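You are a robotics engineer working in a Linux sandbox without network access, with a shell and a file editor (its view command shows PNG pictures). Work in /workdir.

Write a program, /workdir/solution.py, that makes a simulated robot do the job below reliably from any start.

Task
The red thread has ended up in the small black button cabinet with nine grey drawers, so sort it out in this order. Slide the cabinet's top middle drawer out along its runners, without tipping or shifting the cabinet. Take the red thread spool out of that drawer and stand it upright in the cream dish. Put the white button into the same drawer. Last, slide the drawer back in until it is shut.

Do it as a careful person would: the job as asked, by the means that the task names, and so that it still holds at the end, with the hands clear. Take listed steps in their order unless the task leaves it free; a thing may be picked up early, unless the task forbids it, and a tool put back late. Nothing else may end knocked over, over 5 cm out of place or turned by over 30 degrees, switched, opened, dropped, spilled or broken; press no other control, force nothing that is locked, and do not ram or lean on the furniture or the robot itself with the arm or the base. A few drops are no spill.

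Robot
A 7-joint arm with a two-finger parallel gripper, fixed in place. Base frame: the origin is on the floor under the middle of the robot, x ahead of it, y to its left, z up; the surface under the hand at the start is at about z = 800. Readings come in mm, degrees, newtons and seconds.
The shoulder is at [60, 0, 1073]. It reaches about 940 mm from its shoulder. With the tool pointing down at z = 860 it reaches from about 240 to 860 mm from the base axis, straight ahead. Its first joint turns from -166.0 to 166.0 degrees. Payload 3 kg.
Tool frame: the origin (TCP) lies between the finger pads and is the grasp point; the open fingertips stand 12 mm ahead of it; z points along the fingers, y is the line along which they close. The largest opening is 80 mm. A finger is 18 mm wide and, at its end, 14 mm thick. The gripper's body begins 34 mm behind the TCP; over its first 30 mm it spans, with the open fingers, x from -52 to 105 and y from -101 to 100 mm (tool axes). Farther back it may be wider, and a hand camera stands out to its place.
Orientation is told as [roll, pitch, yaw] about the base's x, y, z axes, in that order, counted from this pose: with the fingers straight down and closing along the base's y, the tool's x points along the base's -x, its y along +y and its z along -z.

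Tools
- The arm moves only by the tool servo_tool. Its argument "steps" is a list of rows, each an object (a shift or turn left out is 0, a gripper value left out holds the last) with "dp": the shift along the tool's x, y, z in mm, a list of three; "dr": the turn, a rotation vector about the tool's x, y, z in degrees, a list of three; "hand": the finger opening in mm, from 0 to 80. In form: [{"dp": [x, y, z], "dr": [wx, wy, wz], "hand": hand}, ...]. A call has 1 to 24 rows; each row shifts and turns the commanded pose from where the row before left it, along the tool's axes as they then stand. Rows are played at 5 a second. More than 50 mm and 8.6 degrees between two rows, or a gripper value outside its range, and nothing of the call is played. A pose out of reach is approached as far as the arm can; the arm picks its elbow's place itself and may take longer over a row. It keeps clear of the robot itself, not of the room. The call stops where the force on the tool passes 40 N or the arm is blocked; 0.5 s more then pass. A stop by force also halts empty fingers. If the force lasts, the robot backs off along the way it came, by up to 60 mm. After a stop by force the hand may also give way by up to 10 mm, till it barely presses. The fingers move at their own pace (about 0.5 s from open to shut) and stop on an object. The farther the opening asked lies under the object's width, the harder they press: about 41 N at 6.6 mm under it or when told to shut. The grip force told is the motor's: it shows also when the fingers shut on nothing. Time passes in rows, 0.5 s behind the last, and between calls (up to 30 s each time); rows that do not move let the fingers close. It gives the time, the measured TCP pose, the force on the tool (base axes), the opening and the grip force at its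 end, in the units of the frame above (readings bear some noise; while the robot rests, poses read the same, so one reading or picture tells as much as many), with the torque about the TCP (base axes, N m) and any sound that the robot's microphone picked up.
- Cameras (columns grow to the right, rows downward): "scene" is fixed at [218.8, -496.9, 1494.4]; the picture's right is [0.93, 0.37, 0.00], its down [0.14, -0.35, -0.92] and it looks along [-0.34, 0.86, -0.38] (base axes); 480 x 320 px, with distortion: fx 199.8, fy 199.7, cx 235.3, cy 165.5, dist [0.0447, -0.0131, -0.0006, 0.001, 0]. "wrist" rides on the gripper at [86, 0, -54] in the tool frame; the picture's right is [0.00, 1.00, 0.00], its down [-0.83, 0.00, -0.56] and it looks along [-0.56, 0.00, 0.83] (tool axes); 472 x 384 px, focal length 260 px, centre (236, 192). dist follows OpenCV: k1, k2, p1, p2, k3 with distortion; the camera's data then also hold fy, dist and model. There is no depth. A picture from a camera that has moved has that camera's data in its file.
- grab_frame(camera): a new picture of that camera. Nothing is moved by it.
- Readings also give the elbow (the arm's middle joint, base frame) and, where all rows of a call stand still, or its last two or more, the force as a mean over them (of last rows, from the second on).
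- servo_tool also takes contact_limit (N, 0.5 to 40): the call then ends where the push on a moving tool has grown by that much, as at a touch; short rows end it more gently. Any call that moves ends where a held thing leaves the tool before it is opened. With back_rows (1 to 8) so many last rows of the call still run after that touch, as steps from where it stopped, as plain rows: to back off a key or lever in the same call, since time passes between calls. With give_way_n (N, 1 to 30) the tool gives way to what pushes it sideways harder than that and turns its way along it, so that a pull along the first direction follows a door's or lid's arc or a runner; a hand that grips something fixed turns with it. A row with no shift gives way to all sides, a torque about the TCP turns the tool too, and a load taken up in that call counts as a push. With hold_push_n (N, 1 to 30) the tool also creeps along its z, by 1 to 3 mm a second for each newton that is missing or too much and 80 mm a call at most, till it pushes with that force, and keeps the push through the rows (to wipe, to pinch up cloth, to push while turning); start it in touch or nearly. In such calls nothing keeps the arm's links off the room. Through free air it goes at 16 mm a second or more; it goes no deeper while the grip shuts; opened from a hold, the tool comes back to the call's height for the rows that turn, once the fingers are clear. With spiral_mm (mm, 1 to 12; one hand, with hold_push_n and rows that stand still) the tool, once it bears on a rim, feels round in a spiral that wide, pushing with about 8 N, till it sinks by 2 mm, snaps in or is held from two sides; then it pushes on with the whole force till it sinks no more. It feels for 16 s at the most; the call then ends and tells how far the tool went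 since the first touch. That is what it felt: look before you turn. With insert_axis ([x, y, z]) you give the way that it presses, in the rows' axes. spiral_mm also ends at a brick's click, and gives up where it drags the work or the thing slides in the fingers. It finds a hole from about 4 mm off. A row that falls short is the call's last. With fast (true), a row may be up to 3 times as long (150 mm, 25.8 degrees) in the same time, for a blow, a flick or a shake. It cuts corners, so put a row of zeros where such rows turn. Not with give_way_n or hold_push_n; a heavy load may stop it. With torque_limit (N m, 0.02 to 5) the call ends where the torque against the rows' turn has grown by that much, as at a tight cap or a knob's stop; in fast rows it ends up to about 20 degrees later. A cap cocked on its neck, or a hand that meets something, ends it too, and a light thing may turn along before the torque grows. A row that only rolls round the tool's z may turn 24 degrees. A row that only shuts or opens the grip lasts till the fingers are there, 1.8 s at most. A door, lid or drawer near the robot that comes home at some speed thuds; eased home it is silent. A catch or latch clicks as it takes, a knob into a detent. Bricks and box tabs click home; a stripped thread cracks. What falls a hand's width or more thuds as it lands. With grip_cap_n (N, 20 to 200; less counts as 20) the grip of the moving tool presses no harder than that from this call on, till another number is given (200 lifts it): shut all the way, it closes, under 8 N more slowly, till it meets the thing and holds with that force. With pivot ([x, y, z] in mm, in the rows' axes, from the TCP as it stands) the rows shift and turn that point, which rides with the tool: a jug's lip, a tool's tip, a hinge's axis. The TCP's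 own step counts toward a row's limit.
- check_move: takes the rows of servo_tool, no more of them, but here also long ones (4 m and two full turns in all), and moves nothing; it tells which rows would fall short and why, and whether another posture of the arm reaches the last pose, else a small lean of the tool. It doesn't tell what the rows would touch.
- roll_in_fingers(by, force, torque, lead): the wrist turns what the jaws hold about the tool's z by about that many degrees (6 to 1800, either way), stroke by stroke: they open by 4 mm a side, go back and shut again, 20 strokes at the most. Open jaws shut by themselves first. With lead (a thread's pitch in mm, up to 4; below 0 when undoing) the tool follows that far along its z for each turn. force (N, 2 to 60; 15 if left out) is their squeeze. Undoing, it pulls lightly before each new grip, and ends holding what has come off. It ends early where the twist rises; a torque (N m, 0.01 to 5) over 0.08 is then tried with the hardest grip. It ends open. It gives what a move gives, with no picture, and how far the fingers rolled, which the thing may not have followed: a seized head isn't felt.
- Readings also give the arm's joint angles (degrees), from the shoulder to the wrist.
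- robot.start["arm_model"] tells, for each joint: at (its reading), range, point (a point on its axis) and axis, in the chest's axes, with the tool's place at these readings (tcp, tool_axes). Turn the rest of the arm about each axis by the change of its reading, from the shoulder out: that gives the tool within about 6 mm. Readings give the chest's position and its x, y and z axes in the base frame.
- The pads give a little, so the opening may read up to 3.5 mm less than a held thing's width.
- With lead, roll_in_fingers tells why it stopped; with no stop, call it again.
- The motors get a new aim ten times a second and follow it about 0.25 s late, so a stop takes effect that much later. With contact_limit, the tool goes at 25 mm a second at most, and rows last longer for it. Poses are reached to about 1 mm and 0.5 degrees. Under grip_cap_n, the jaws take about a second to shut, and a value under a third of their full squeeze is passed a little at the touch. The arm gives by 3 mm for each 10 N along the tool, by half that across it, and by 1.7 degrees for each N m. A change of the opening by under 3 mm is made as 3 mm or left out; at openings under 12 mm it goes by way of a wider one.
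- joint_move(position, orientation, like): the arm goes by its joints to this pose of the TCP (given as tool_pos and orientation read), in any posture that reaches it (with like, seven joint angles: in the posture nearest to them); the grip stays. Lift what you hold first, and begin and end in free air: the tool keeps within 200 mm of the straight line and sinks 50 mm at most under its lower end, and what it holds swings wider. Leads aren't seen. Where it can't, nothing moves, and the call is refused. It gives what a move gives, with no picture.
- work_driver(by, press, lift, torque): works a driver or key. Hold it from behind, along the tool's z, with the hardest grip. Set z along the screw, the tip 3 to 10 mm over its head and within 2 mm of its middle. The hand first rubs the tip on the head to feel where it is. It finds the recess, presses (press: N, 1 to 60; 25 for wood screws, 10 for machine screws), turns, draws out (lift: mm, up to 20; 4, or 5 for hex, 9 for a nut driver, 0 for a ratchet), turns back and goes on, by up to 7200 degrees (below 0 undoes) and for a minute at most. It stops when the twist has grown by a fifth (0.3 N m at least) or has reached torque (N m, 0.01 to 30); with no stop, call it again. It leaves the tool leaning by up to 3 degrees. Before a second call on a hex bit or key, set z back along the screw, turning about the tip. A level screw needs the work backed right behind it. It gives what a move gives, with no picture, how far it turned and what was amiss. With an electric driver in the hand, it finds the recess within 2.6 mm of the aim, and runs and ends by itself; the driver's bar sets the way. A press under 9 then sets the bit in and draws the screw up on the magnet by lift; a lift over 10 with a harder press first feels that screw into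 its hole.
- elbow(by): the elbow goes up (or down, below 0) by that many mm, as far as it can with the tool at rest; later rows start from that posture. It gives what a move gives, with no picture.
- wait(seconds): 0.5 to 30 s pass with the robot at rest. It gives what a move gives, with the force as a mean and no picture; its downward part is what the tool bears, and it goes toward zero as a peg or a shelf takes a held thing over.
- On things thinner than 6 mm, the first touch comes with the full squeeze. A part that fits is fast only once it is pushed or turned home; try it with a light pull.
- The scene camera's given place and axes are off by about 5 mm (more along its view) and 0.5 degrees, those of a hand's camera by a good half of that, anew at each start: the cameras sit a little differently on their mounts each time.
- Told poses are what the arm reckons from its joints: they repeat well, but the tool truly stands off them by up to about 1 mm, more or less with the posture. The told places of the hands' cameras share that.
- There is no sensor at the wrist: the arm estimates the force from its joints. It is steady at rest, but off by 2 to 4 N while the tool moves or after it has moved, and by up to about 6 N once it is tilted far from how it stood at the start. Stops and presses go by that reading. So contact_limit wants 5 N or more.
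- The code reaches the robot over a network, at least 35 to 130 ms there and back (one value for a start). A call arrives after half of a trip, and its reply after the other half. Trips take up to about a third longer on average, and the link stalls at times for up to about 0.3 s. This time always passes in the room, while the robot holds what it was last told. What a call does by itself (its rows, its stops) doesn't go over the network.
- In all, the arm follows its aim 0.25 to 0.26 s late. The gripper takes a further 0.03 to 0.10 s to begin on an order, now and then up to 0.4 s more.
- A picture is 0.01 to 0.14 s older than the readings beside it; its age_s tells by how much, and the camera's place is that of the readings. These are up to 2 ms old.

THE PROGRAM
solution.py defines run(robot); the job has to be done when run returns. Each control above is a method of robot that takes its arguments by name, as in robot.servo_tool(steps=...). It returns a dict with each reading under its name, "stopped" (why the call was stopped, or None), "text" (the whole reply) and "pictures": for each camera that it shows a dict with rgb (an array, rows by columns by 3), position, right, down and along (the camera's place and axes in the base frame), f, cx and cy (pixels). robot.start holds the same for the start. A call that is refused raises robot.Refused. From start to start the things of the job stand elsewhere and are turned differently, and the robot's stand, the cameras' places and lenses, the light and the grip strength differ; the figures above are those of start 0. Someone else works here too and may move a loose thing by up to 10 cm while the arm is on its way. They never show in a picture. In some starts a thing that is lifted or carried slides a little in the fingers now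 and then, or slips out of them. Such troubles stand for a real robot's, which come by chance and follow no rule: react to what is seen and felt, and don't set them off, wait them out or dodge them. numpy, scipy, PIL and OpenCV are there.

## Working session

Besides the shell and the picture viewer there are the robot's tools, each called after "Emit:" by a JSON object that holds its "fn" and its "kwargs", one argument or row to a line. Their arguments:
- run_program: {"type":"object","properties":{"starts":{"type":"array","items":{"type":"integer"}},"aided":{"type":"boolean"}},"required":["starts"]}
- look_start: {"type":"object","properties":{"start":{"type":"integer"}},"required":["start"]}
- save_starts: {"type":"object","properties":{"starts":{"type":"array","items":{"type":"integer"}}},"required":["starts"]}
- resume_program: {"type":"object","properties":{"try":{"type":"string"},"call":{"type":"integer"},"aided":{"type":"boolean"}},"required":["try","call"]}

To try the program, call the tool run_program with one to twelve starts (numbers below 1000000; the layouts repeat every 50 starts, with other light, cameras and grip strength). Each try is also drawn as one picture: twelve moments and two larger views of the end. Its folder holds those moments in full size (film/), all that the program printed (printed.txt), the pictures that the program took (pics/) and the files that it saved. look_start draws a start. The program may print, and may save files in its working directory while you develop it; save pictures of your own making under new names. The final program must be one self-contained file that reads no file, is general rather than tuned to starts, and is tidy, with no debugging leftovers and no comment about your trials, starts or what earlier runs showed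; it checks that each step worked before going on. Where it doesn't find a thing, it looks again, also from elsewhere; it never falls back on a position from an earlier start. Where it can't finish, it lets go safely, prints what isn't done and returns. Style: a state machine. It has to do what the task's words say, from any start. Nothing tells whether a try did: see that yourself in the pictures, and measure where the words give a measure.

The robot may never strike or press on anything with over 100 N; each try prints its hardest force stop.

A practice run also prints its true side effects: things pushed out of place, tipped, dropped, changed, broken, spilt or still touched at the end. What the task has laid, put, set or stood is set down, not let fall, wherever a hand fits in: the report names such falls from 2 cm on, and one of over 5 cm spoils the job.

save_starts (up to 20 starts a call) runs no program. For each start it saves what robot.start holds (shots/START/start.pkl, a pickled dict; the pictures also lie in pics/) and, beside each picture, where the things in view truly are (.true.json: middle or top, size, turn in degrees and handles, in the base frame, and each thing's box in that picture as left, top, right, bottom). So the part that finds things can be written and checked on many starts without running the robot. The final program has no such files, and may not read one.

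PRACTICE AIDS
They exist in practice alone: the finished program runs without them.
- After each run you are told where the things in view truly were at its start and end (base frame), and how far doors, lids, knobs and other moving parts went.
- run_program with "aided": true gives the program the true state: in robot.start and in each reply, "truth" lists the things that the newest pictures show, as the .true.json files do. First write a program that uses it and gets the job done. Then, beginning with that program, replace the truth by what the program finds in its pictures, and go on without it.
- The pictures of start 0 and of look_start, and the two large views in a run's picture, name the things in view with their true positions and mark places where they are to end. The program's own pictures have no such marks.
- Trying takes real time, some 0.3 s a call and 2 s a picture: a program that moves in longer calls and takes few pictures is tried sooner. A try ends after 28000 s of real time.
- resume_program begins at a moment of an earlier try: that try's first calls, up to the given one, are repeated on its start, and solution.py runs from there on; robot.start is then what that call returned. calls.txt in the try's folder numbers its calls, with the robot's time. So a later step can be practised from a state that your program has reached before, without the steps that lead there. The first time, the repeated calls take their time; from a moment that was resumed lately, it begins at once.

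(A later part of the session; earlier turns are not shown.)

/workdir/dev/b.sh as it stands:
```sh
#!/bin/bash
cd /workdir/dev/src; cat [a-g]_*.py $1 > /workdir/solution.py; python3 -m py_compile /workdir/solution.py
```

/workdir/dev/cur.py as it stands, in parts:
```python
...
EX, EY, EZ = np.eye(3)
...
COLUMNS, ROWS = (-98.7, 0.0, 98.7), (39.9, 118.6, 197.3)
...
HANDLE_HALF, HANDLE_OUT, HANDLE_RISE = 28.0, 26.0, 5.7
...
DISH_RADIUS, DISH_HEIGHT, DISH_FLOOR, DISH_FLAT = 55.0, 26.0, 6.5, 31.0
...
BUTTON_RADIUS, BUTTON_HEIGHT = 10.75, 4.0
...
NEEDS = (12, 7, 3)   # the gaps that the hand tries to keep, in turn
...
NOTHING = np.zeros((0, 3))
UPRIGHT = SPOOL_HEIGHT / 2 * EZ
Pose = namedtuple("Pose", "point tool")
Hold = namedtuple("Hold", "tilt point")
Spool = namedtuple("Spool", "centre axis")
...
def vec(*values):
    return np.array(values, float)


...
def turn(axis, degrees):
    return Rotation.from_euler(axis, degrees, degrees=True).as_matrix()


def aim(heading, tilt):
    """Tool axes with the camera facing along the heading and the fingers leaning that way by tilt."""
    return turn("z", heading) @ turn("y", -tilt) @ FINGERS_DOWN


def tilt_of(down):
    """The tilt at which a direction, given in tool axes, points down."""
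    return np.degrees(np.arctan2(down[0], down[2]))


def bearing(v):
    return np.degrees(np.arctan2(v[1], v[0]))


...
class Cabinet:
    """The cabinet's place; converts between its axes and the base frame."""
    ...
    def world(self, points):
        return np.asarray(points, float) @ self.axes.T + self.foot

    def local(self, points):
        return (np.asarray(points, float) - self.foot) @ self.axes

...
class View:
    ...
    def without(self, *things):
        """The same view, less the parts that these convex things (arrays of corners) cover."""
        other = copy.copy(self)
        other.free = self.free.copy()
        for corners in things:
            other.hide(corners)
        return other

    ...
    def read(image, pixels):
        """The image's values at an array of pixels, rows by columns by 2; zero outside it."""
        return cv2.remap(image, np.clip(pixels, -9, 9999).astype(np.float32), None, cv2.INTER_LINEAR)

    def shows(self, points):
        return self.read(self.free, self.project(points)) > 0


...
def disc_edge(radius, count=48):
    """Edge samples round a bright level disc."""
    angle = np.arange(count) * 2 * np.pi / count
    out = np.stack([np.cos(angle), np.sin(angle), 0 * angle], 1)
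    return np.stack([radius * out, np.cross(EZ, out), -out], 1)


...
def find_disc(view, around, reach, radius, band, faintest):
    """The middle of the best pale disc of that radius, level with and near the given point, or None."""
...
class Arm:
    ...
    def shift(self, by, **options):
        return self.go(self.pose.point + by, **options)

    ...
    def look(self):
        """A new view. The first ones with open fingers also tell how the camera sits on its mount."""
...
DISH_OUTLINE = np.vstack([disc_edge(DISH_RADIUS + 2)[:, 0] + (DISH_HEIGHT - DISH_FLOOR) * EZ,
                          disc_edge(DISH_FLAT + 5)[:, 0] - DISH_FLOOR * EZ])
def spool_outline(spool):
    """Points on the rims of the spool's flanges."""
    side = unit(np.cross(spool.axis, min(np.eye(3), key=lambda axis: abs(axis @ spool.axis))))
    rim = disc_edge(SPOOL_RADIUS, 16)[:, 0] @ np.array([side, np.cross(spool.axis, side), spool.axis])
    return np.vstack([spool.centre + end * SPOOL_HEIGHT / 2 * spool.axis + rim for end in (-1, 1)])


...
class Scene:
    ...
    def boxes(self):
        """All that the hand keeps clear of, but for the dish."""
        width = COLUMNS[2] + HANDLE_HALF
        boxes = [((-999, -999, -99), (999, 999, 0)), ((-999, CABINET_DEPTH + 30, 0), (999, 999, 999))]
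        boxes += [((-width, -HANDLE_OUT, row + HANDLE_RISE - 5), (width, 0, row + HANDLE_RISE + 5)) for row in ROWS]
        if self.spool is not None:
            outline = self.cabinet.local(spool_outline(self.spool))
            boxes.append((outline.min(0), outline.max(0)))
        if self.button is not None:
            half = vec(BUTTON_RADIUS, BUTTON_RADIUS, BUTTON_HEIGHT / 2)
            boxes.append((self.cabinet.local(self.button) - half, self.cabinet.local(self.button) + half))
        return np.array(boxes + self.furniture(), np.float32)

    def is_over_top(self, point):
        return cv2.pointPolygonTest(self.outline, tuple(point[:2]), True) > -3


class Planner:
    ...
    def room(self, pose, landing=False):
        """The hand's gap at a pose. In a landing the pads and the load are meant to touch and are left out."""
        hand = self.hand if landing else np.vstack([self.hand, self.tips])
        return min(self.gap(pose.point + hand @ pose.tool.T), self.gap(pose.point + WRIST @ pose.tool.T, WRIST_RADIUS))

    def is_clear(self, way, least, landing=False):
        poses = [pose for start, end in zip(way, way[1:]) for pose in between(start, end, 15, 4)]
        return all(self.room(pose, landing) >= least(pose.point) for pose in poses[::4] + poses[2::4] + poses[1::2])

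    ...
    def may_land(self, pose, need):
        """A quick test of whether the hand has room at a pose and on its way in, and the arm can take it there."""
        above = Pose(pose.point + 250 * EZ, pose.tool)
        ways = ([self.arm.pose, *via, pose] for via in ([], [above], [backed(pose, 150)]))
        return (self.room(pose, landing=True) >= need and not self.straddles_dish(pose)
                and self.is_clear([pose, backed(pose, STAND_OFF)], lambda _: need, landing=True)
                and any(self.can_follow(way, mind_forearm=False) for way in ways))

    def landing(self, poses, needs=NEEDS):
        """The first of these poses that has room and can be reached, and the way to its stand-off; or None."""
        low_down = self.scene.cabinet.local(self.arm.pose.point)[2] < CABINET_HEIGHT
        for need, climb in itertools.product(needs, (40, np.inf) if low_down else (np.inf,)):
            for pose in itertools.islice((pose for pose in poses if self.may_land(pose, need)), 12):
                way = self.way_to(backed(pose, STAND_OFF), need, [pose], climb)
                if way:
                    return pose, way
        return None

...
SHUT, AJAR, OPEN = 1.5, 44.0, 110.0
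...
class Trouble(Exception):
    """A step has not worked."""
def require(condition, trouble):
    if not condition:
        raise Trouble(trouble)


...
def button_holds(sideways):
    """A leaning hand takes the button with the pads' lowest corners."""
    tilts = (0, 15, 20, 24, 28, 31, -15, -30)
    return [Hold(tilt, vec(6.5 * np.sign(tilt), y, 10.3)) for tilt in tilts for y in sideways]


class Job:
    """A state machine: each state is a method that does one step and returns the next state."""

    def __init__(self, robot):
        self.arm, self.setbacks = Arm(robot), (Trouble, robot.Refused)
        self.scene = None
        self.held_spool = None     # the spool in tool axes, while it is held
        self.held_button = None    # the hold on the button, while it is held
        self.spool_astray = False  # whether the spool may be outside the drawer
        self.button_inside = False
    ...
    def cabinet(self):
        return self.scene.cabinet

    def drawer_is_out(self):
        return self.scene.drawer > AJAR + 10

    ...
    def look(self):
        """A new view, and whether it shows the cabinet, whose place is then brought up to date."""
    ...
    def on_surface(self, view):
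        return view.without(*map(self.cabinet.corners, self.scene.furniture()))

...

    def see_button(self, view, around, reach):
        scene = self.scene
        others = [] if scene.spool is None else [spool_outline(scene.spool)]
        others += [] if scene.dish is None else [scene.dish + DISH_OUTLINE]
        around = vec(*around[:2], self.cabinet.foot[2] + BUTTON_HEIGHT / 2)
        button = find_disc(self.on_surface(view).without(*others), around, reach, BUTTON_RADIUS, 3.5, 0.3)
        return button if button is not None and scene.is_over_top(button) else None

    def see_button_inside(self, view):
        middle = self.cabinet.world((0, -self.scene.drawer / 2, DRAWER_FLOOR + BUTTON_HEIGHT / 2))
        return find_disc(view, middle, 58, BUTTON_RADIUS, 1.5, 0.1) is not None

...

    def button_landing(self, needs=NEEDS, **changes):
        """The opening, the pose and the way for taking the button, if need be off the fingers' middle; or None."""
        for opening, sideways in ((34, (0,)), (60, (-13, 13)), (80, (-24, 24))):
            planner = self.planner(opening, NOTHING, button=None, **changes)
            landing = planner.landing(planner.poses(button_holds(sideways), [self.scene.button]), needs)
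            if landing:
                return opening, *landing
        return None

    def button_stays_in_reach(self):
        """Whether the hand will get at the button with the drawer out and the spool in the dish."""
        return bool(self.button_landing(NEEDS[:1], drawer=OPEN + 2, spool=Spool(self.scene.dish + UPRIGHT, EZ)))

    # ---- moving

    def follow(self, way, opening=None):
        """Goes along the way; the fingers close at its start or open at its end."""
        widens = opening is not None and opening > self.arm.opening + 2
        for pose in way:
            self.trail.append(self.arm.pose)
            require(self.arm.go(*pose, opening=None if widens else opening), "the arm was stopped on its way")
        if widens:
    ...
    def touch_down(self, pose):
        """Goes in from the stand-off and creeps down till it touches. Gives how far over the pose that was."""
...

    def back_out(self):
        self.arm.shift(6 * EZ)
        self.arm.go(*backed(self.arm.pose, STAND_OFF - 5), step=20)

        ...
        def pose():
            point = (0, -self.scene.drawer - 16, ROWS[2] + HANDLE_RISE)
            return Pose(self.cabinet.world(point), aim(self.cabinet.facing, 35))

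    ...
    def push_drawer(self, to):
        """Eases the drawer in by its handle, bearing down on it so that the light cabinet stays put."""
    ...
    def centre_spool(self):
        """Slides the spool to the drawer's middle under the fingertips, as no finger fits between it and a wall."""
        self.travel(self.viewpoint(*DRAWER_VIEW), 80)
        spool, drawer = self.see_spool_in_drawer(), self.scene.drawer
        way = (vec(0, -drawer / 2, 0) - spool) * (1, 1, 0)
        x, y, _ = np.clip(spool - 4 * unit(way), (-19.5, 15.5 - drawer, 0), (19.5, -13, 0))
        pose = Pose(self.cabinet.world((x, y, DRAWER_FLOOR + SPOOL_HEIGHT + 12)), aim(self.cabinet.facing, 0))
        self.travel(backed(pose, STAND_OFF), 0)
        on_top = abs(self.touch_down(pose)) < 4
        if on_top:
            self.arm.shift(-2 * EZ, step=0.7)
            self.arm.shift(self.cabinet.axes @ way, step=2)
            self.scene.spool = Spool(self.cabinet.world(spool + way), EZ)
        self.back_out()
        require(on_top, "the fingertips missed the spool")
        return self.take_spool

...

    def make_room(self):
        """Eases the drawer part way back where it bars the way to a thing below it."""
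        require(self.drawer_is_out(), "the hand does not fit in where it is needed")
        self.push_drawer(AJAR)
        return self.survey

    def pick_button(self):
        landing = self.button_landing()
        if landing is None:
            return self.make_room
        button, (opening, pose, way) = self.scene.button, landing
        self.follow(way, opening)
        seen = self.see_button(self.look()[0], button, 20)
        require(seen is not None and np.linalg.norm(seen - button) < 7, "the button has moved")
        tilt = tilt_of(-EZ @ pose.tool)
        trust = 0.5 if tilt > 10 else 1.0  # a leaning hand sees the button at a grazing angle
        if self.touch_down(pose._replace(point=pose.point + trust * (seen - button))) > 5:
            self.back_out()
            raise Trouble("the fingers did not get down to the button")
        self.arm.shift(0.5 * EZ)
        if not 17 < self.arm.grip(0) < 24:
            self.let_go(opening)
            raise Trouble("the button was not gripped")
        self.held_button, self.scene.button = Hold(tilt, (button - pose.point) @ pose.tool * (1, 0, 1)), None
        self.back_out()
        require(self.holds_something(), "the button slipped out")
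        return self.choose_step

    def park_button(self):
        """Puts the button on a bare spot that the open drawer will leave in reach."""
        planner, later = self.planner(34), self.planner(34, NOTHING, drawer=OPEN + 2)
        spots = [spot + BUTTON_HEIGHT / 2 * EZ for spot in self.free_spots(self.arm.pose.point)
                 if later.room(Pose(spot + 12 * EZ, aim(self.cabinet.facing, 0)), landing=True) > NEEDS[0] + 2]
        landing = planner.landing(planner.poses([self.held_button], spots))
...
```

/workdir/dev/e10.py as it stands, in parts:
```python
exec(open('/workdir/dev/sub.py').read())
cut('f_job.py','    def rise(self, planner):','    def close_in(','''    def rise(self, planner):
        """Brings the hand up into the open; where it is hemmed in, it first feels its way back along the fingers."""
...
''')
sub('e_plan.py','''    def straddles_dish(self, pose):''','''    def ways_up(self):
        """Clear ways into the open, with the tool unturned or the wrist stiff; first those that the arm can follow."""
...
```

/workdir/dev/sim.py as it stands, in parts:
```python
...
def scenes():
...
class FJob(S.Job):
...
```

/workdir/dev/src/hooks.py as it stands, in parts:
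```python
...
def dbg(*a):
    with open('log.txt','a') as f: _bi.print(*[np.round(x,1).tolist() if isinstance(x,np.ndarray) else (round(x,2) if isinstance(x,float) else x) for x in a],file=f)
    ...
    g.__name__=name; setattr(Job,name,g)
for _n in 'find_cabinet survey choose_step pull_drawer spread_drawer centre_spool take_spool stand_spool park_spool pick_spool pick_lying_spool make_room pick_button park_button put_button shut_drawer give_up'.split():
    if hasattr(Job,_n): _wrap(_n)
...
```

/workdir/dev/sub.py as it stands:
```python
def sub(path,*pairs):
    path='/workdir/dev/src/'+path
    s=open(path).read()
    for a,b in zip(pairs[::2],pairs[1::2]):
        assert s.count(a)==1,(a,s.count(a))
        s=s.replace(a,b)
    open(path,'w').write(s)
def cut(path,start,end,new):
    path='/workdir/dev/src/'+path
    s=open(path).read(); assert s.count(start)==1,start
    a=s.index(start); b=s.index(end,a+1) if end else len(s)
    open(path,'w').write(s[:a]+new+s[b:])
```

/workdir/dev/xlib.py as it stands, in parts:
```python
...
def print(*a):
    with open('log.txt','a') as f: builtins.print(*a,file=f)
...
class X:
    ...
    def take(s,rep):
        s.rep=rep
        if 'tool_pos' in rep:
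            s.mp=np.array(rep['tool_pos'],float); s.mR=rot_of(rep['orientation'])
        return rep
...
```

View /workdir/dev/m.png

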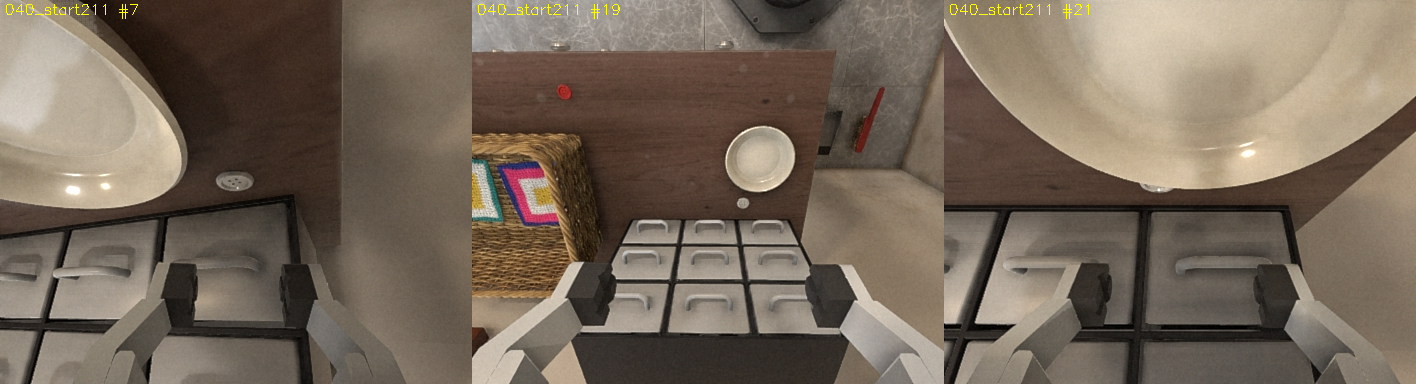

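```bash
cd /workdir; python3 - <<'E'
exec(open('/workdir/dev/sub.py').read())
sub('f_job.py',
'''class Job:
''','''def pressing_holds(sideways):
    """Holds at which the pads' lowest edge lies on the button, across its middle or somewhat short of that."""
    return [Hold(tilt, vec(9 * np.sign(tilt), y, 12) + vec(short, 0, -BUTTON_HEIGHT / 2) @ aim(0, tilt))
            for short in (0, 4, 7) for tilt in (0, 15, 24, 29, 33, -20) for y in sideways]


class Job:
''')
cut('f_job.py','    def see_button(self, view, around, reach):','    def see_button_inside','''    def on_bare_surface(self, view):
        others = [] if self.scene.spool is None else [spool_outline(self.scene.spool)]
        others += [] if self.scene.dish is None else [self.scene.dish + DISH_OUTLINE]
        return self.on_surface(view).without(*others)

    def see_button(self, view, around, reach):
        around = vec(*around[:2], self.cabinet.foot[2] + BUTTON_HEIGHT / 2)
        button = find_disc(self.on_bare_surface(view), around, reach, BUTTON_RADIUS, 3.5, 0.3)
        return button if button is not None and self.scene.is_over_top(button) else None

    def aim_at_button(self, pose):
        """The pose, set right by a look from the stand-off unless another thing hides the button from there."""
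        view, button = self.look()[0], self.scene.button
        if self.on_bare_surface(view).shows(button + disc_edge(BUTTON_RADIUS)[None, :, 0]).mean() < 0.7:
            return pose
        seen = self.see_button(view, button, 20)
        require(seen is not None and np.linalg.norm(seen - button) < 7, "the button has moved")
        trust = 0.5 if tilt_of(-EZ @ pose.tool) > 10 else 1.0  # a leaning hand sees it at a grazing angle
        return Pose(pose.point + trust * (seen - button), pose.tool)

''')
cut('f_job.py','    def button_landing(self','    # ---- moving','''    def button_landing(self, button, needs=NEEDS, **changes):
        """The opening, the pose and the way for taking the button, if need be off the fingers' middle; or None."""
        for opening, sideways in ((34, (0,)), (60, (-13, 13)), (80, (-24, 24))):
            planner = self.planner(opening, NOTHING, button=None, **changes)
            landing = planner.landing(planner.poses(button_holds(sideways), [button]), needs)
            if landing:
                return opening, *landing
        return None

    def button_stays_in_reach(self):
        """Whether the hand will get at the button with the drawer out and the spool in the dish."""
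        spool = Spool(self.scene.dish + UPRIGHT, EZ)
        return bool(self.button_landing(self.scene.button, NEEDS[:1], drawer=OPEN + 2, spool=spool))

    def button_slides(self):
        """Free ways over the surface, the shortest first, at whose ends the button is easy to take."""
        scene = self.scene
        for length, angle in itertools.product((20, 45, 80), (0, 30, -30, 60, -60, 85, -85, 120, -120, 180)):
            slide = turn("z", self.cabinet.facing + angle) @ (-length, 0, 0)
            way = scene.button + np.outer(np.linspace(0, 1, 9), slide)
            to_dish = np.linalg.norm(way - scene.dish, axis=1)
            if (to_dish.min() >= min(to_dish[0], DISH_RADIUS + BUTTON_RADIUS) and scene.is_over_top(way[-1], 20)
                    and self.cabinet.local(way[-1])[1] < -40 and self.button_landing(way[-1], NEEDS[1:2])):
                yield slide

''')
cut('f_job.py','    def make_room(self):','        self.arm.shift(0.5 * EZ)','''    def make_room(self):
        """Eases the drawer back, part way at first, where it bars the way to a thing below it."""
        require(self.scene.drawer > 10, "the hand does not fit in where it is needed")
        self.push_drawer(AJAR if self.drawer_is_out() else 4)
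        return self.survey

    def slide_button(self):
        """Slides the button out under a fingertip from a place where the fingers can't get round it."""
        options = []
        for opening, sideways in ((0, (0, -12, 12)), (80, (-47, 47))):
            planner = self.planner(opening, NOTHING, button=None)
            poses = planner.poses(pressing_holds(sideways), [self.scene.button])
            options.append((opening, planner, [pose for pose in poses if planner.may_land(pose, NEEDS[-1])]))
        for slide in self.button_slides() if any(poses for _, _, poses in options) else ():
            for opening, planner, poses in options:
                landing = planner.landing([pose for pose in poses if planner.may_slide(pose, slide)])
                if landing:
                    self.follow(landing[1], opening)
                    require(self.slide_under_fingertip(self.aim_at_button(landing[0]), slide),
                            "the fingertip missed the button")
                    return self.survey
        return self.make_room

    def pick_button(self):
        landing = self.button_landing(self.scene.button)
        if landing is None:
            return self.make_room if self.drawer_is_out() else self.slide_button
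        button, (opening, pose, way) = self.scene.button, landing
        self.follow(way, opening)
        if self.touch_down(self.aim_at_button(pose)) > 5:
            self.back_out()
            raise Trouble("the fingers did not get down to the button")
''')
sub('f_job.py',
'''        self.held_button, self.scene.button = Hold(tilt, (button - pose.point) @ pose.tool * (1, 0, 1)), None
''','''        self.held_button = Hold(tilt_of(-EZ @ pose.tool), (button - pose.point) @ pose.tool * (1, 0, 1))
        self.scene.button = None
''',
'''        on_top = abs(self.touch_down(pose)) < 4
        if on_top:
            self.arm.shift(-2 * EZ, step=0.7)
            self.arm.shift(self.cabinet.axes @ way, step=2)
            self.scene.spool = Spool(self.cabinet.world(spool + way), EZ)
        self.back_out()
        require(on_top, "the fingertips missed the spool")
''','''        require(self.slide_under_fingertip(pose, self.cabinet.axes @ way), "the fingertips missed the spool")
        self.scene.spool = Spool(self.cabinet.world(spool + way), EZ)
''',
'''    def back_out(self):''','''    def slide_under_fingertip(self, pose, slide):
        """Presses lightly on a thing and takes it along. False if its top isn't felt at the pose."""
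        on_top = abs(self.touch_down(pose)) < 4
        if on_top:
            self.arm.shift(-2 * EZ, step=0.7)
            self.arm.shift(slide, step=2)
        self.back_out()
        return on_top

    def back_out(self):''')
sub('e_plan.py',
'''    def is_over_top(self, point):
        return cv2.pointPolygonTest(self.outline, tuple(point[:2]), True) > -3''','''    def is_over_top(self, point, margin=-3):
        return cv2.pointPolygonTest(self.outline, tuple(point[:2]), True) > margin''',
'''    def landing(self, poses''','''    def may_slide(self, pose, slide):
        """Whether the hand can make this level shift from a landing, and get away at its end."""
        end = Pose(pose.point + slide, pose.tool)
        return self.may_land(end, NEEDS[-1]) and self.is_clear([pose, end], lambda _: NEEDS[-1], landing=True)

    def landing(self, poses''')
sub('hooks.py','make_room pick_button','make_room slide_button pick_button')
E
dev/b.sh; cp solution.py dev/cur.py; awk 'length>120' solution.py; dev/b.sh hooks.py
cat > dev/t49.py <<'E'
import sys; sys.argv=sys.argv+['']*2
exec(open('/workdir/dev/sim.py').read().split("def one(a)")[0])
SC=scenes()
def one(a):
    k,seed=a; sc=SC[k]; rng=np.random.default_rng(seed*100+k); b=np.array(sc['button']); cab=S.Cabinet(*sc['cab'])
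    for _ in range(500):
        an=rng.uniform(0,7); c=b+rng.uniform(55,100)*S.vec(np.cos(an),np.sin(an),0); l=cab.local(c)
        if l[1]<-12 and l[0]<185 and np.linalg.norm((c-sc['dish'])[:2])>62 and S.cv2.pointPolygonTest(sc['map'][0],tuple(c[:2]),True)>8: b=c; break
    j=FJob(sc,b,55); t=time.time(); res='grip'
    if not j.button_landing(b):
        got=[]; j.aim_at_button=lambda p:p; j.slide_under_fingertip=lambda p,s:got.append((p,s)) or True
        try: j.slide_button()
        except S.Trouble as e: got=[]; print(e)
        res='none' if not got else 'slide o%d t%.0f h%.0f by%s'%(j.arm.opening,S.tilt_of(-S.EZ@got[0][0].tool),S.bearing(got[0][0].tool[:,1])-180,(got[0][1]@cab.axes)[:2].round())
    return k,cab.local(b)[:2].round().tolist(),cab.local(sc['dish'])[:2].round().tolist(),round(np.linalg.norm((b-sc['dish'])[:2])),res,round(time.time()-t,1)
if __name__=='__main__':
    from multiprocessing import Pool
    with Pool(2) as p: res=p.map(one,[(k,s) for s in range(int(sys.argv[1])) for k in sorted(SC)],1)
    print(len(res),S.Counter(r[4][:4] for r in res))
    for r in sorted(res,key=lambda r:(r[4][:4],r[1][1])):
        if r[4]!='grip': print(*r)
E
export OMP_NUM_THREADS=1 OPENBLAS_NUM_THREADS=1; timeout 570 python3 dev/t49.py 8
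```

```text
320 Counter({'grip': 282, 'slid': 20, 'none': 18})
34 [-18.0, -65.0] [33.0, -102.0] 63 none 4.7
39 [133.0, -47.0] [50.0, -164.0] 143 none 4.6
39 [141.0, -45.0] [50.0, -164.0] 150 none 4.9
39 [160.0, -45.0] [50.0, -164.0] 162 none 4.7
39 [159.0, -35.0] [50.0, -164.0] 168 none 4.6
22 [72.0, -22.0] [48.0, -175.0] 154 none 4.5
36 [76.0, -21.0] [-5.0, -151.0] 154 none 4.6
11 [-64.0, -21.0] [-80.0, -123.0] 103 none 5.0
27 [19.0, -19.0] [-3.0, -228.0] 210 none 4.6
1 [1.0, -18.0] [52.0, -120.0] 114 none 4.7
30 [-45.0, -18.0] [6.0, -211.0] 200 none 4.7
11 [-43.0, -15.0] [-80.0, -123.0] 115 none 4.5
41 [115.0, -15.0] [-33.0, -163.0] 209 none 5.0
20 [-38.0, -14.0] [62.0, -147.0] 167 none 4.6
39 [137.0, -14.0] [50.0, -164.0] 173 none 4.5
44 [-114.0, -14.0] [75.0, -169.0] 245 none 4.9
49 [33.0, -14.0] [-58.0, -179.0] 188 none 4.6
27 [55.0, -12.0] [-3.0, -228.0] 224 none 4.8
2 [-17.0, -78.0] [35.0, -112.0] 62 slide o80 t-20 h-120 by[-23. -39.] 8.9
17 [-99.0, -73.0] [-15.0, -95.0] 87 slide o0 t15 h-5 by[  0. -20.] 17.0
2 [-22.0, -71.0] [35.0, -112.0] 70 slide o0 t15 h-15 by[-23. -39.] 10.2
2 [-32.0, -69.0] [35.0, -112.0] 79 slide o0 t24 h-20 by[-17.  10.] 12.8
17 [-96.0, -60.0] [-15.0, -95.0] 88 slide o0 t24 h-5 by[-10. -17.] 16.6
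42 [117.0, -48.0] [59.0, -181.0] 145 slide o80 t24 h0 by[-23. -39.] 14.4
42 [120.0, -46.0] [59.0, -181.0] 148 slide o80 t24 h0 by[-23. -39.] 13.6
31 [130.0, -44.0] [-17.0, -218.0] 227 slide o80 t24 h-360 by[-39. -23.] 15.0
17 [-93.0, -43.0] [-15.0, -95.0] 93 slide o0 t29 h-0 by[-17. -10.] 14.1
39 [-12.0, -36.0] [50.0, -164.0] 142 slide o0 t29 h-10 by[  0. -20.] 11.9
31 [-7.0, -32.0] [-17.0, -218.0] 186 slide o80 t33 h-360 by[ 10. -17.] 6.8
2 [4.0, -32.0] [35.0, -112.0] 86 slide o80 t33 h0 by[-69. -40.] 13.2
20 [-46.0, -27.0] [62.0, -147.0] 162 slide o0 t33 h-5 by[ -0. -20.] 5.6
41 [113.0, -26.0] [-33.0, -163.0] 201 slide o80 t33 h-0 by[-23. -39.] 9.8
49 [31.0, -24.0] [-58.0, -179.0] 178 slide o0 t33 h-5 by[ -0. -20.] 5.2
17 [-89.0, -23.0] [-15.0, -95.0] 104 slide o0 t33 h-0 by[-22. -39.] 7.0
1 [30.0, -23.0] [52.0, -120.0] 99 slide o80 t33 h-0 by[-39. -22.] 10.9
24 [-25.0, -23.0] [92.0, -98.0] 139 slide o0 t33 h-360 by[ -0. -20.] 5.5
17 [-88.0, -22.0] [-15.0, -95.0] 103 slide o0 t33 h-0 by[-22. -39.] 7.7
1 [-127.0, -20.0] [52.0, -120.0] 205 slide o0 t33 h-30 by[ -0. -20.] 5.0
```

```bash
cd /workdir; python3 - <<'E'
s=open('dev/cur.py').read()
a="        boxes += [((-width, -HANDLE_OUT, row + HANDLE_RISE - 5), (width, 0, row + HANDLE_RISE + 5)) for row in ROWS]\n"
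assert a in s
s=s.replace(a,"""        boxes += [((-width, -HANDLE_OUT, row + HANDLE_RISE - 5), (width, 0, row + HANDLE_RISE + 5)) for row in ROWS[1:]]
        boxes += [((c-HANDLE_HALF, -HANDLE_OUT, ROWS[0] + HANDLE_RISE - 4.5), (c+HANDLE_HALF, 0, ROWS[0] + HANDLE_RISE + 4.5)) for c in COLUMNS]
""").replace("(80, (-47, 47))","(80, (-47, 47, -55, 55))")
open('dev/v2.py','w').write(s)
E
cat > dev/t50.py <<'E'
import sys
exec(open('/workdir/dev/sim.py').read().split("def one(a)")[0])
SC=scenes(); sc=SC[int(sys.argv[1])]; cab=S.Cabinet(*sc['cab'])
for y in (-12,-15,-18,-21,-24):
    row=''
    for x in range(-150,131,20):
        b=cab.world((x,y,2)); j=FJob(sc,b,55); best=-9
        for o,sw in ((0,(0,)),(80,(-47,47,-55,55))):
            pl=j.planner(o,S.NOTHING,button=None)
            holds=[h for h in S.pressing_holds(sw) if h.tilt>25][-2*len(sw):]
            best=max(best,max(pl.room(p,True) for p in pl.poses(holds,[b])))
        row+='%4.0f'%best
    print(y,row)
E
export OMP_NUM_THREADS=1 OPENBLAS_NUM_THREADS=1; python3 dev/t50.py 27; M=v2 python3 dev/t50.py 27
```

```text
-12   10   5   0   0   0   0   0   0   0   0   0   0   0   0   0
-15   11   7   0   0   0   0   0   0   0   0   0   0   0   0   0
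-18   13   7   0   0   0   0   0   0   0   0   0   0   0   0   0
-21   14   7   3   3   3   3   3   3   3   3   3   3   3   3   3
-24   14   7   5   5   5   5   5   5   5   5   5   5   5   5   5
-12   10   6   0   0   0   0   0   0   0   0   0   0   0   0   0
-15   11   7   0   0   2   3   2   0   0   2   3   0   0   0   0
-18   14   7   0   0   2   5   4   0   0   4   5   1   0   0   0
-21   14   7   3   3   4   6   5   3   3   5   6   4   3   3   3
-24   14   7   5   5   6   7   6   5   5   6   7   6   5   5   5
```

```bash
cd /workdir; cat > dev/src/sab2.py <<'E'

# ======== practice: force the slide ========
_pick=Job.pick_button; _ph=pressing_holds
def _first(self):
    global pressing_holds
    if not self.visits[self.slide_button]:
        k=int(round(self.scene.cabinet.local(self.scene.button)[0]/10))
        def ph(sw):
            h=_ph(sw); n=len(sw)
            if k==-4: return [x for x in h[-6*n:] if x.tilt==33]
            if k==-1: return [] if 0 in sw else [x for x in h[-6*n:] if x.tilt==33]
            if k==-12: return [] if 0 in sw else h
            return h
        pressing_holds=ph
        return self.slide_button
    return _pick(self)
_first.__name__='pick_button'; Job.pick_button=_first
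_sl=Job.slide_under_fingertip
def _s(self,pose,slide):
    dbg('  SLIDE',self.cabinet.local(pose.point),float(tilt_of(-EZ@pose.tool)),slide@self.cabinet.axes); return _sl(self,pose,slide)
Job.slide_under_fingertip=_s
def _stop(self): print('practice ends')
_stop.__name__='pull_drawer'; Job.pull_drawer=_stop
E
dev/b.sh "hooks.py sab2.py"
```

```text
(no output)
```

Emit:
{"fn": "run_program", "kwargs": {
  "starts": [27,22,11,20,1]
}}

```text
start 27: the program ran to its end; ended at 59 s after 42 calls; force stops 0; side effects: none; picture: runs/041_start27/film.png
truly, at the start (base frame, mm): top centre drawer of the button cabinet middle [230.0, 768.0, 987.0], slid to 0.0 (shut 0.0, open 115.0); button dish top [227.0, 467.0, 806.0], turned -7.0 degrees; button middle [187.0, 667.0, 802.0], turned 109.0 degrees; top left drawer of the button cabinet middle [131.0, 768.0, 987.0], slid to 0.0 (shut 0.0, open 115.0)
truly, at the end (base frame, mm): top centre drawer of the button cabinet middle [230.0, 768.0, 987.0], slid to 0.0 (shut 0.0, open 115.0); thread spool middle [230.0, 745.0, 988.0], turned -90.0 degrees; button dish top [227.0, 467.0, 806.0], turned -7.0 degrees; button middle [119.0, 537.0, 802.0], turned 124.0 degrees; top left drawer of the button cabinet middle [131.0, 768.0, 987.0], slid to 0.0 (shut 0.0, open 115.0); top right drawer of the button cabinet middle [329.0, 768.0, 987.0], slid to 0.0 (shut 0.0, open 115.0); button dish middle [227.0, 467.0, 813.0], turned -7.0 degrees; middle centre drawer of the button cabinet middle [230.0, 768.0, 908.0], slid to 0.0 (shut 0.0, open 115.0); button cabinet middle [230.0, 775.0, 920.0], turned -90.0 degrees; middle left drawer of the button cabinet middle [131.0, 768.0, 908.0], slid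 to 0.0 (shut 0.0, open 115.0); middle right drawer of the button cabinet middle [329.0, 768.0, 908.0], slid to 0.0 (shut 0.0, open 115.0); bottom centre drawer of the button cabinet middle [230.0, 768.0, 830.0], slid to 0.0 (shut 0.0, open 115.0); button middle [450.0, 470.0, 802.0], turned -90.0 degrees; bottom left drawer of the button cabinet middle [131.0, 768.0, 830.0], slid to 0.0 (shut 0.0, open 115.0); bottom right drawer of the button cabinet middle [329.0, 768.0, 830.0], slid to 0.0 (shut 0.0, open 115.0)
truly, parts that move: top centre drawer of the button cabinet slides from 0 (shut) to 115 (open) mm: 0 at the start, 0 to 0 on the way, 0 at the end; top left drawer of the button cabinet slides from 0 (shut) to 115 (open) mm: 0 at the start, 0 to 0 on the way, 0 at the end; top right drawer of the button cabinet slides from 0 (shut) to 115 (open) mm: 0 at the start, 0 to 0 on the way, 0 at the end; middle centre drawer of the button cabinet slides from 0 (shut) to 115 (open) mm: 0 at the start, 0 to 0 on the way, 0 at the end; middle left drawer of the button cabinet slides from 0 (shut) to 115 (open) mm: 0 at the start, 0 to 0 on the way, 0 at the end; middle right drawer of the button cabinet slides from 0 (shut) to 115 (open) mm: 0 at the start, 0 to 0 on the way, 0 at the end; bottom centre drawer of the button cabinet slides from 0 (shut) to 115 (open) mm: 0 at the start, 0 to 0 on the way, 0 at the end; bottom left drawer of the button cabinet slides from 0 (shut) to 115 (open) mm: 0 at the start, 0 to 0 on the way, 0 at the end
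practice ends

start 22: the program ran to its end; ended at 53 s after 38 calls; force stops 0; side effects: none; picture: runs/041_start22/film.png
truly, at the start (base frame, mm): top centre drawer of the button cabinet middle [330.0, 718.0, 987.0], slid to 0.0 (shut 0.0, open 115.0); button dish top [377.0, 470.0, 806.0], turned -10.0 degrees; button middle [318.0, 615.0, 802.0], turned 5.0 degrees
truly, at the end (base frame, mm): top centre drawer of the button cabinet middle [330.0, 718.0, 987.0], slid to 0.0 (shut 0.0, open 115.0); thread spool middle [330.0, 695.0, 988.0], turned -90.0 degrees; button dish top [377.0, 470.0, 806.0], turned -10.0 degrees; button middle [241.0, 483.0, 802.0], turned 13.0 degrees; top right drawer of the button cabinet middle [429.0, 718.0, 987.0], slid to 0.0 (shut 0.0, open 115.0); top left drawer of the button cabinet middle [231.0, 718.0, 987.0], slid to 0.0 (shut 0.0, open 115.0); button dish middle [377.0, 470.0, 813.0], turned -10.0 degrees; middle centre drawer of the button cabinet middle [330.0, 718.0, 908.0], slid to 0.0 (shut 0.0, open 115.0); button cabinet middle [330.0, 725.0, 920.0], turned -90.0 degrees; middle right drawer of the button cabinet middle [429.0, 718.0, 908.0], slid to 0.0 (shut 0.0, open 115.0); middle left drawer of the button cabinet middle [231.0, 718.0, 908.0], slid to 0.0 (shut 0.0, open 115.0); bottom centre drawer of the button cabinet middle [330.0, 718.0, 830.0], slid to 0.0 (shut 0.0, open 115.0); button middle [550.0, 420.0, 802.0], turned -90.0 degrees; bottom right drawer of the button cabinet middle [429.0, 718.0, 830.0], slid to 0.0 (shut 0.0, open 115.0); bottom left drawer of the button cabinet middle [231.0, 718.0, 830.0], slid to 0.0 (shut 0.0, open 115.0)
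truly, parts that move: top centre drawer of the button cabinet slides from 0 (shut) to 115 (open) mm: 0 at the start, 0 to 0 on the way, 0 at the end; top right drawer of the button cabinet slides from 0 (shut) to 115 (open) mm: 0 at the start, 0 to 0 on the way, 0 at the end; top left drawer of the button cabinet slides from 0 (shut) to 115 (open) mm: 0 at the start, 0 to 0 on the way, 0 at the end; middle centre drawer of the button cabinet slides from 0 (shut) to 115 (open) mm: 0 at the start, 0 to 0 on the way, 0 at the end; middle right drawer of the button cabinet slides from 0 (shut) to 115 (open) mm: 0 at the start, 0 to 0 on the way, 0 at the end; middle left drawer of the button cabinet slides from 0 (shut) to 115 (open) mm: 0 at the start, 0 to 0 on the way, 0 at the end; bottom centre drawer of the button cabinet slides from 0 (shut) to 115 (open) mm: 0 at the start, 0 to 0 on the way, 0 at the end; bottom right drawer of the button cabinet slides from 0 (shut) to 115 (open) mm: 0 at the start, 0 to 0 on the way, 0 at the end
practice ends

start 11: the program ran to its end; ended at 59 s after 42 calls; force stops 0; side effects: none; picture: runs/041_start11/film.png
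truly, at the start (base frame, mm): top centre drawer of the button cabinet middle [280.0, 668.0, 987.0], slid to 0.0 (shut 0.0, open 115.0); button dish top [200.0, 472.0, 806.0], turned -106.0 degrees; button middle [159.0, 562.0, 802.0], turned 98.0 degrees; top left drawer of the button cabinet middle [181.0, 668.0, 987.0], slid to 0.0 (shut 0.0, open 115.0)
truly, at the end (base frame, mm): top centre drawer of the button cabinet middle [280.0, 668.0, 987.0], slid to 0.0 (shut 0.0, open 115.0); thread spool middle [280.0, 645.0, 988.0], turned -90.0 degrees; button dish top [200.0, 472.0, 806.0], turned -106.0 degrees; button middle [192.0, 373.0, 802.0], turned 93.0 degrees; top right drawer of the button cabinet middle [379.0, 668.0, 987.0], slid to 0.0 (shut 0.0, open 115.0); top left drawer of the button cabinet middle [181.0, 668.0, 987.0], slid to 0.0 (shut 0.0, open 115.0); middle centre drawer of the button cabinet middle [280.0, 668.0, 908.0], slid to 0.0 (shut 0.0, open 115.0); button dish middle [200.0, 472.0, 813.0], turned -106.0 degrees; button cabinet middle [280.0, 675.0, 920.0], turned -90.0 degrees; middle right drawer of the button cabinet middle [379.0, 668.0, 908.0], slid to 0.0 (shut 0.0, open 115.0); middle left drawer of the button cabinet middle [181.0, 668.0, 908.0], slid to 0.0 (shut 0.0, open 115.0); bottom centre drawer of the button cabinet middle [280.0, 668.0, 830.0], slid to 0.0 (shut 0.0, open 115.0); button middle [500.0, 370.0, 802.0], turned -90.0 degrees; bottom right drawer of the button cabinet middle [379.0, 668.0, 830.0], slid to 0.0 (shut 0.0, open 115.0); bottom left drawer of the button cabinet middle [181.0, 668.0, 830.0], slid to 0.0 (shut 0.0, open 115.0)
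truly, parts that move: top centre drawer of the button cabinet slides from 0 (shut) to 115 (open) mm: 0 at the start, 0 to 0 on the way, 0 at the end; top left drawer of the button cabinet slides from 0 (shut) to 115 (open) mm: 0 at the start, 0 to 0 on the way, 0 at the end; top right drawer of the button cabinet slides from 0 (shut) to 115 (open) mm: 0 at the start, 0 to 0 on the way, 0 at the end; middle centre drawer of the button cabinet slides from 0 (shut) to 115 (open) mm: 0 at the start, 0 to 0 on the way, 0 at the end; middle right drawer of the button cabinet slides from 0 (shut) to 115 (open) mm: 0 at the start, 0 to 0 on the way, 0 at the end; middle left drawer of the button cabinet slides from 0 (shut) to 115 (open) mm: 0 at the start, 0 to 0 on the way, 0 at the end; bottom centre drawer of the button cabinet slides from 0 (shut) to 115 (open) mm: 0 at the start, 0 to 0 on the way, 0 at the end; bottom right drawer of the button cabinet slides from 0 (shut) to 115 (open) mm: 0 at the start, 0 to 0 on the way, 0 at the end
practice ends

start 20: the program ran to its end; ended at 59 s after 41 calls; force stops 0; side effects: none; picture: runs/041_start20/film.png
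truly, at the start (base frame, mm): top centre drawer of the button cabinet middle [330.0, 768.0, 987.0], slid to 0.0 (shut 0.0, open 115.0); button dish top [392.0, 548.0, 806.0], turned -162.0 degrees; button middle [342.0, 641.0, 802.0], turned 143.0 degrees; top centre drawer of the button cabinet top [330.0, 752.0, 965.0], turned -90.0 degrees
truly, at the end (base frame, mm): top centre drawer of the button cabinet middle [330.0, 768.0, 987.0], slid to 0.0 (shut 0.0, open 115.0); thread spool middle [330.0, 745.0, 988.0], turned -90.0 degrees; button dish top [392.0, 548.0, 806.0], turned -162.0 degrees; button middle [239.0, 536.0, 802.0], turned 122.0 degrees; top centre drawer of the button cabinet top [330.0, 752.0, 965.0], turned -90.0 degrees; top left drawer of the button cabinet middle [231.0, 768.0, 987.0], slid to 0.0 (shut 0.0, open 115.0); top right drawer of the button cabinet middle [429.0, 768.0, 987.0], slid to 0.0 (shut 0.0, open 115.0); button dish middle [392.0, 548.0, 813.0], turned -162.0 degrees; middle centre drawer of the button cabinet middle [330.0, 768.0, 908.0], slid to 0.0 (shut 0.0, open 115.0); button cabinet middle [330.0, 775.0, 920.0], turned -90.0 degrees; middle left drawer of the button cabinet middle [231.0, 768.0, 908.0], slid to 0.0 (shut 0.0, open 115.0); middle right drawer of the button cabinet middle [429.0, 768.0, 908.0], slid to 0.0 (shut 0.0, open 115.0); bottom centre drawer of the button cabinet middle [330.0, 768.0, 830.0], slid to 0.0 (shut 0.0, open 115.0); button middle [550.0, 470.0, 802.0], turned -90.0 degrees; bottom left drawer of the button cabinet middle [231.0, 768.0, 830.0], slid to 0.0 (shut 0.0, open 115.0); bottom right drawer of the button cabinet middle [429.0, 768.0, 830.0], slid to 0.0 (shut 0.0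, open 115.0)
truly, parts that move: top centre drawer of the button cabinet slides from 0 (shut) to 115 (open) mm: 0 at the start, 0 to 0 on the way, 0 at the end; top left drawer of the button cabinet slides from 0 (shut) to 115 (open) mm: 0 at the start, 0 to 0 on the way, 0 at the end; top right drawer of the button cabinet slides from 0 (shut) to 115 (open) mm: 0 at the start, 0 to 0 on the way, 0 at the end; middle centre drawer of the button cabinet slides from 0 (shut) to 115 (open) mm: 0 at the start, 0 to 0 on the way, 0 at the end; middle left drawer of the button cabinet slides from 0 (shut) to 115 (open) mm: 0 at the start, 0 to 0 on the way, 0 at the end; middle right drawer of the button cabinet slides from 0 (shut) to 115 (open) mm: 0 at the start, 0 to 0 on the way, 0 at the end; bottom centre drawer of the button cabinet slides from 0 (shut) to 115 (open) mm: 0 at the start, 0 to 0 on the way, 0 at the end; bottom left drawer of the button cabinet slides from 0 (shut) to 115 (open) mm: 0 at the start, 0 to 0 on the way, 0 at the end
practice ends

start 1: the program ran to its end; ended at 62 s after 41 calls; force stops 0; side effects: none; picture: runs/041_start1/film.png
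truly, at the start (base frame, mm): top centre drawer of the button cabinet middle [330.0, 718.0, 987.0], slid to 0.0 (shut 0.0, open 115.0); button dish top [382.0, 525.0, 806.0], turned -175.0 degrees; button middle [264.0, 604.0, 802.0], turned -118.0 degrees; top left drawer of the button cabinet middle [231.0, 718.0, 987.0], slid to 0.0 (shut 0.0, open 115.0)
truly, at the end (base frame, mm): top centre drawer of the button cabinet middle [330.0, 718.0, 987.0], slid to 0.0 (shut 0.0, open 115.0); thread spool middle [330.0, 695.0, 988.0], turned -90.0 degrees; button dish top [382.0, 525.0, 806.0], turned -175.0 degrees; button middle [240.0, 485.0, 802.0], turned -133.0 degrees; top right drawer of the button cabinet middle [429.0, 718.0, 987.0], slid to 0.0 (shut 0.0, open 115.0); top left drawer of the button cabinet middle [231.0, 718.0, 987.0], slid to 0.0 (shut 0.0, open 115.0); button dish middle [382.0, 525.0, 813.0], turned -175.0 degrees; middle centre drawer of the button cabinet middle [330.0, 718.0, 908.0], slid to 0.0 (shut 0.0, open 115.0); button cabinet middle [330.0, 725.0, 920.0], turned -90.0 degrees; middle right drawer of the button cabinet middle [429.0, 718.0, 908.0], slid to 0.0 (shut 0.0, open 115.0); middle left drawer of the button cabinet middle [231.0, 718.0, 908.0], slid to 0.0 (shut 0.0, open 115.0); bottom centre drawer of the button cabinet middle [330.0, 718.0, 830.0], slid to 0.0 (shut 0.0, open 115.0); button middle [550.0, 420.0, 802.0], turned -90.0 degrees; bottom right drawer of the button cabinet middle [429.0, 718.0, 830.0], slid to 0.0 (shut 0.0, open 115.0); bottom left drawer of the button cabinet middle [231.0, 718.0, 830.0], slid to 0.0 (shut 0.0, open 115.0)
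truly, parts that move: top centre drawer of the button cabinet slides from 0 (shut) to 115 (open) mm: 0 at the start, 0 to 0 on the way, 0 at the end; top left drawer of the button cabinet slides from 0 (shut) to 115 (open) mm: 0 at the start, 0 to 0 on the way, 0 at the end; top right drawer of the button cabinet slides from 0 (shut) to 115 (open) mm: 0 at the start, 0 to 0 on the way, 0 at the end; middle centre drawer of the button cabinet slides from 0 (shut) to 115 (open) mm: 0 at the start, 0 to 0 on the way, 0 at the end; middle left drawer of the button cabinet slides from 0 (shut) to 115 (open) mm: 0 at the start, 0 to 0 on the way, 0 at the end; middle right drawer of the button cabinet slides from 0 (shut) to 115 (open) mm: 0 at the start, 0 to 0 on the way, 0 at the end; bottom centre drawer of the button cabinet slides from 0 (shut) to 115 (open) mm: 0 at the start, 0 to 0 on the way, 0 at the end; bottom left drawer of the button cabinet slides from 0 (shut) to 115 (open) mm: 0 at the start, 0 to 0 on the way, 0 at the end
practice ends
```

```bash
cd /workdir; for s in 27 22 11 20 1; do echo "== $s"; grep -h 'SEEN\|SLIDE\|TROUBLE\|cpu' runs/041_start$s/log.txt | sed 's/ spool None.*//; s/SEEN cab.*button \[[^]]*\]/SEEN/' | cut -c1-110 | head -5; done; grep -A9 SLIDE runs/041_start22/log.txt | cut -c1-150
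```

```text
== 27
  SEEN [-43.5, -28.0, 2.0]
  SLIDE [-45.6, -34.3, 17.5] 33.0 [-0.1, -20.0, 0.0]
  SEEN [-43.0, -46.5, 2.0]
  SEEN [-111.6, -158.5, 2.0]
== 22
  SEEN [-11.7, -30.1, 2.0]
  SLIDE [-60.2, -37.3, 18.5] 33.0 [-0.1, -20.0, 0.0]
TROUBLE slide_button Trouble('the fingertip missed the button')
  SEEN [-35.1, -99.4, 2.0]
  SEEN [-89.7, -161.9, 2.0]
== 11
  SEEN [-121.2, -32.7, 2.0]
  SLIDE [-168.8, -32.4, 18.9] 29.0 [-10.0, -17.3, 0.0]
  SEEN [-131.4, -49.2, 2.0]
  SEEN [-88.3, -222.3, 2.0]
== 20
  SEEN [12.0, -53.5, 2.0]
  SLIDE [-0.7, -56.7, 18.4] 29.0 [0.0, -20.0, 0.0]
  SEEN [11.5, -74.7, 2.0]
  SEEN [-91.1, -159.1, 2.0]
== 1
  SEEN [-66.3, -41.2, 2.0]
  SLIDE [-66.1, -47.5, 18.6] 29.0 [0.1, -20.0, 0.0]
  cpu slide_button 5.22
  SEEN [-65.9, -60.6, 2.0]
  SEEN [-90.0, -159.5, 2.0]
  SLIDE [-60.2, -37.3, 18.5] 33.0 [-0.1, -20.0, 0.0]
  #8 servo 10.0 [271.1, 592.8, 847.2] [0, -33, 91] F [0.3, 1.1, -0.8] op 79.9 q [45, 33, 31, 123, 52, -6, -76] 
  #9 servo 11.6 [270.5, 605.9, 826.6] [0, -33, 91] F [0.4, 0.7, 0.6] op 79.9 q [47, 38, 31, 120, 51, -7, -76] 
  #10 servo 12.6 [271.2, 605.9, 823.0] [0, -33, 91] F [-0.3, 0.9, 0.8] op 79.9 q [46, 38, 31, 119, 51, -8, -76] 
  #11 servo 16.0 [270.8, 606.1, 815.2] [0, -33, 91] F [0.0, 1.6, 1.6] op 79.9 q [46, 40, 32, 119, 50, -9, -77] stopped in row 14: the force on the too
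  #12 servo 17.8 [270.6, 605.9, 815.0] [0, -33, 91] F [-0.1, 1.9, 1.2] op 79.9 q [45, 40, 32, 119, 50, -9, -77] stopped in row 6: the force on the too
  #13 servo 18.6 [271.0, 606.0, 821.1] [0, -33, 91] F [0.4, 1.8, 0.3] op 79.9 q [46, 39, 32, 119, 50, -8, -76] 
  #14 servo 19.8 [270.7, 575.3, 867.1] [0, -33, 90] F [-0.4, 1.1, 0.3] op 79.9 q [41, 29, 35, 127, 52, -5, -75] 
TROUBLE slide_button Trouble('the fingertip missed the button')
STATE survey
```

```bash
cd /workdir; dev/b.sh hooks.py; grep -c practice solution.py
```

```text
0
```

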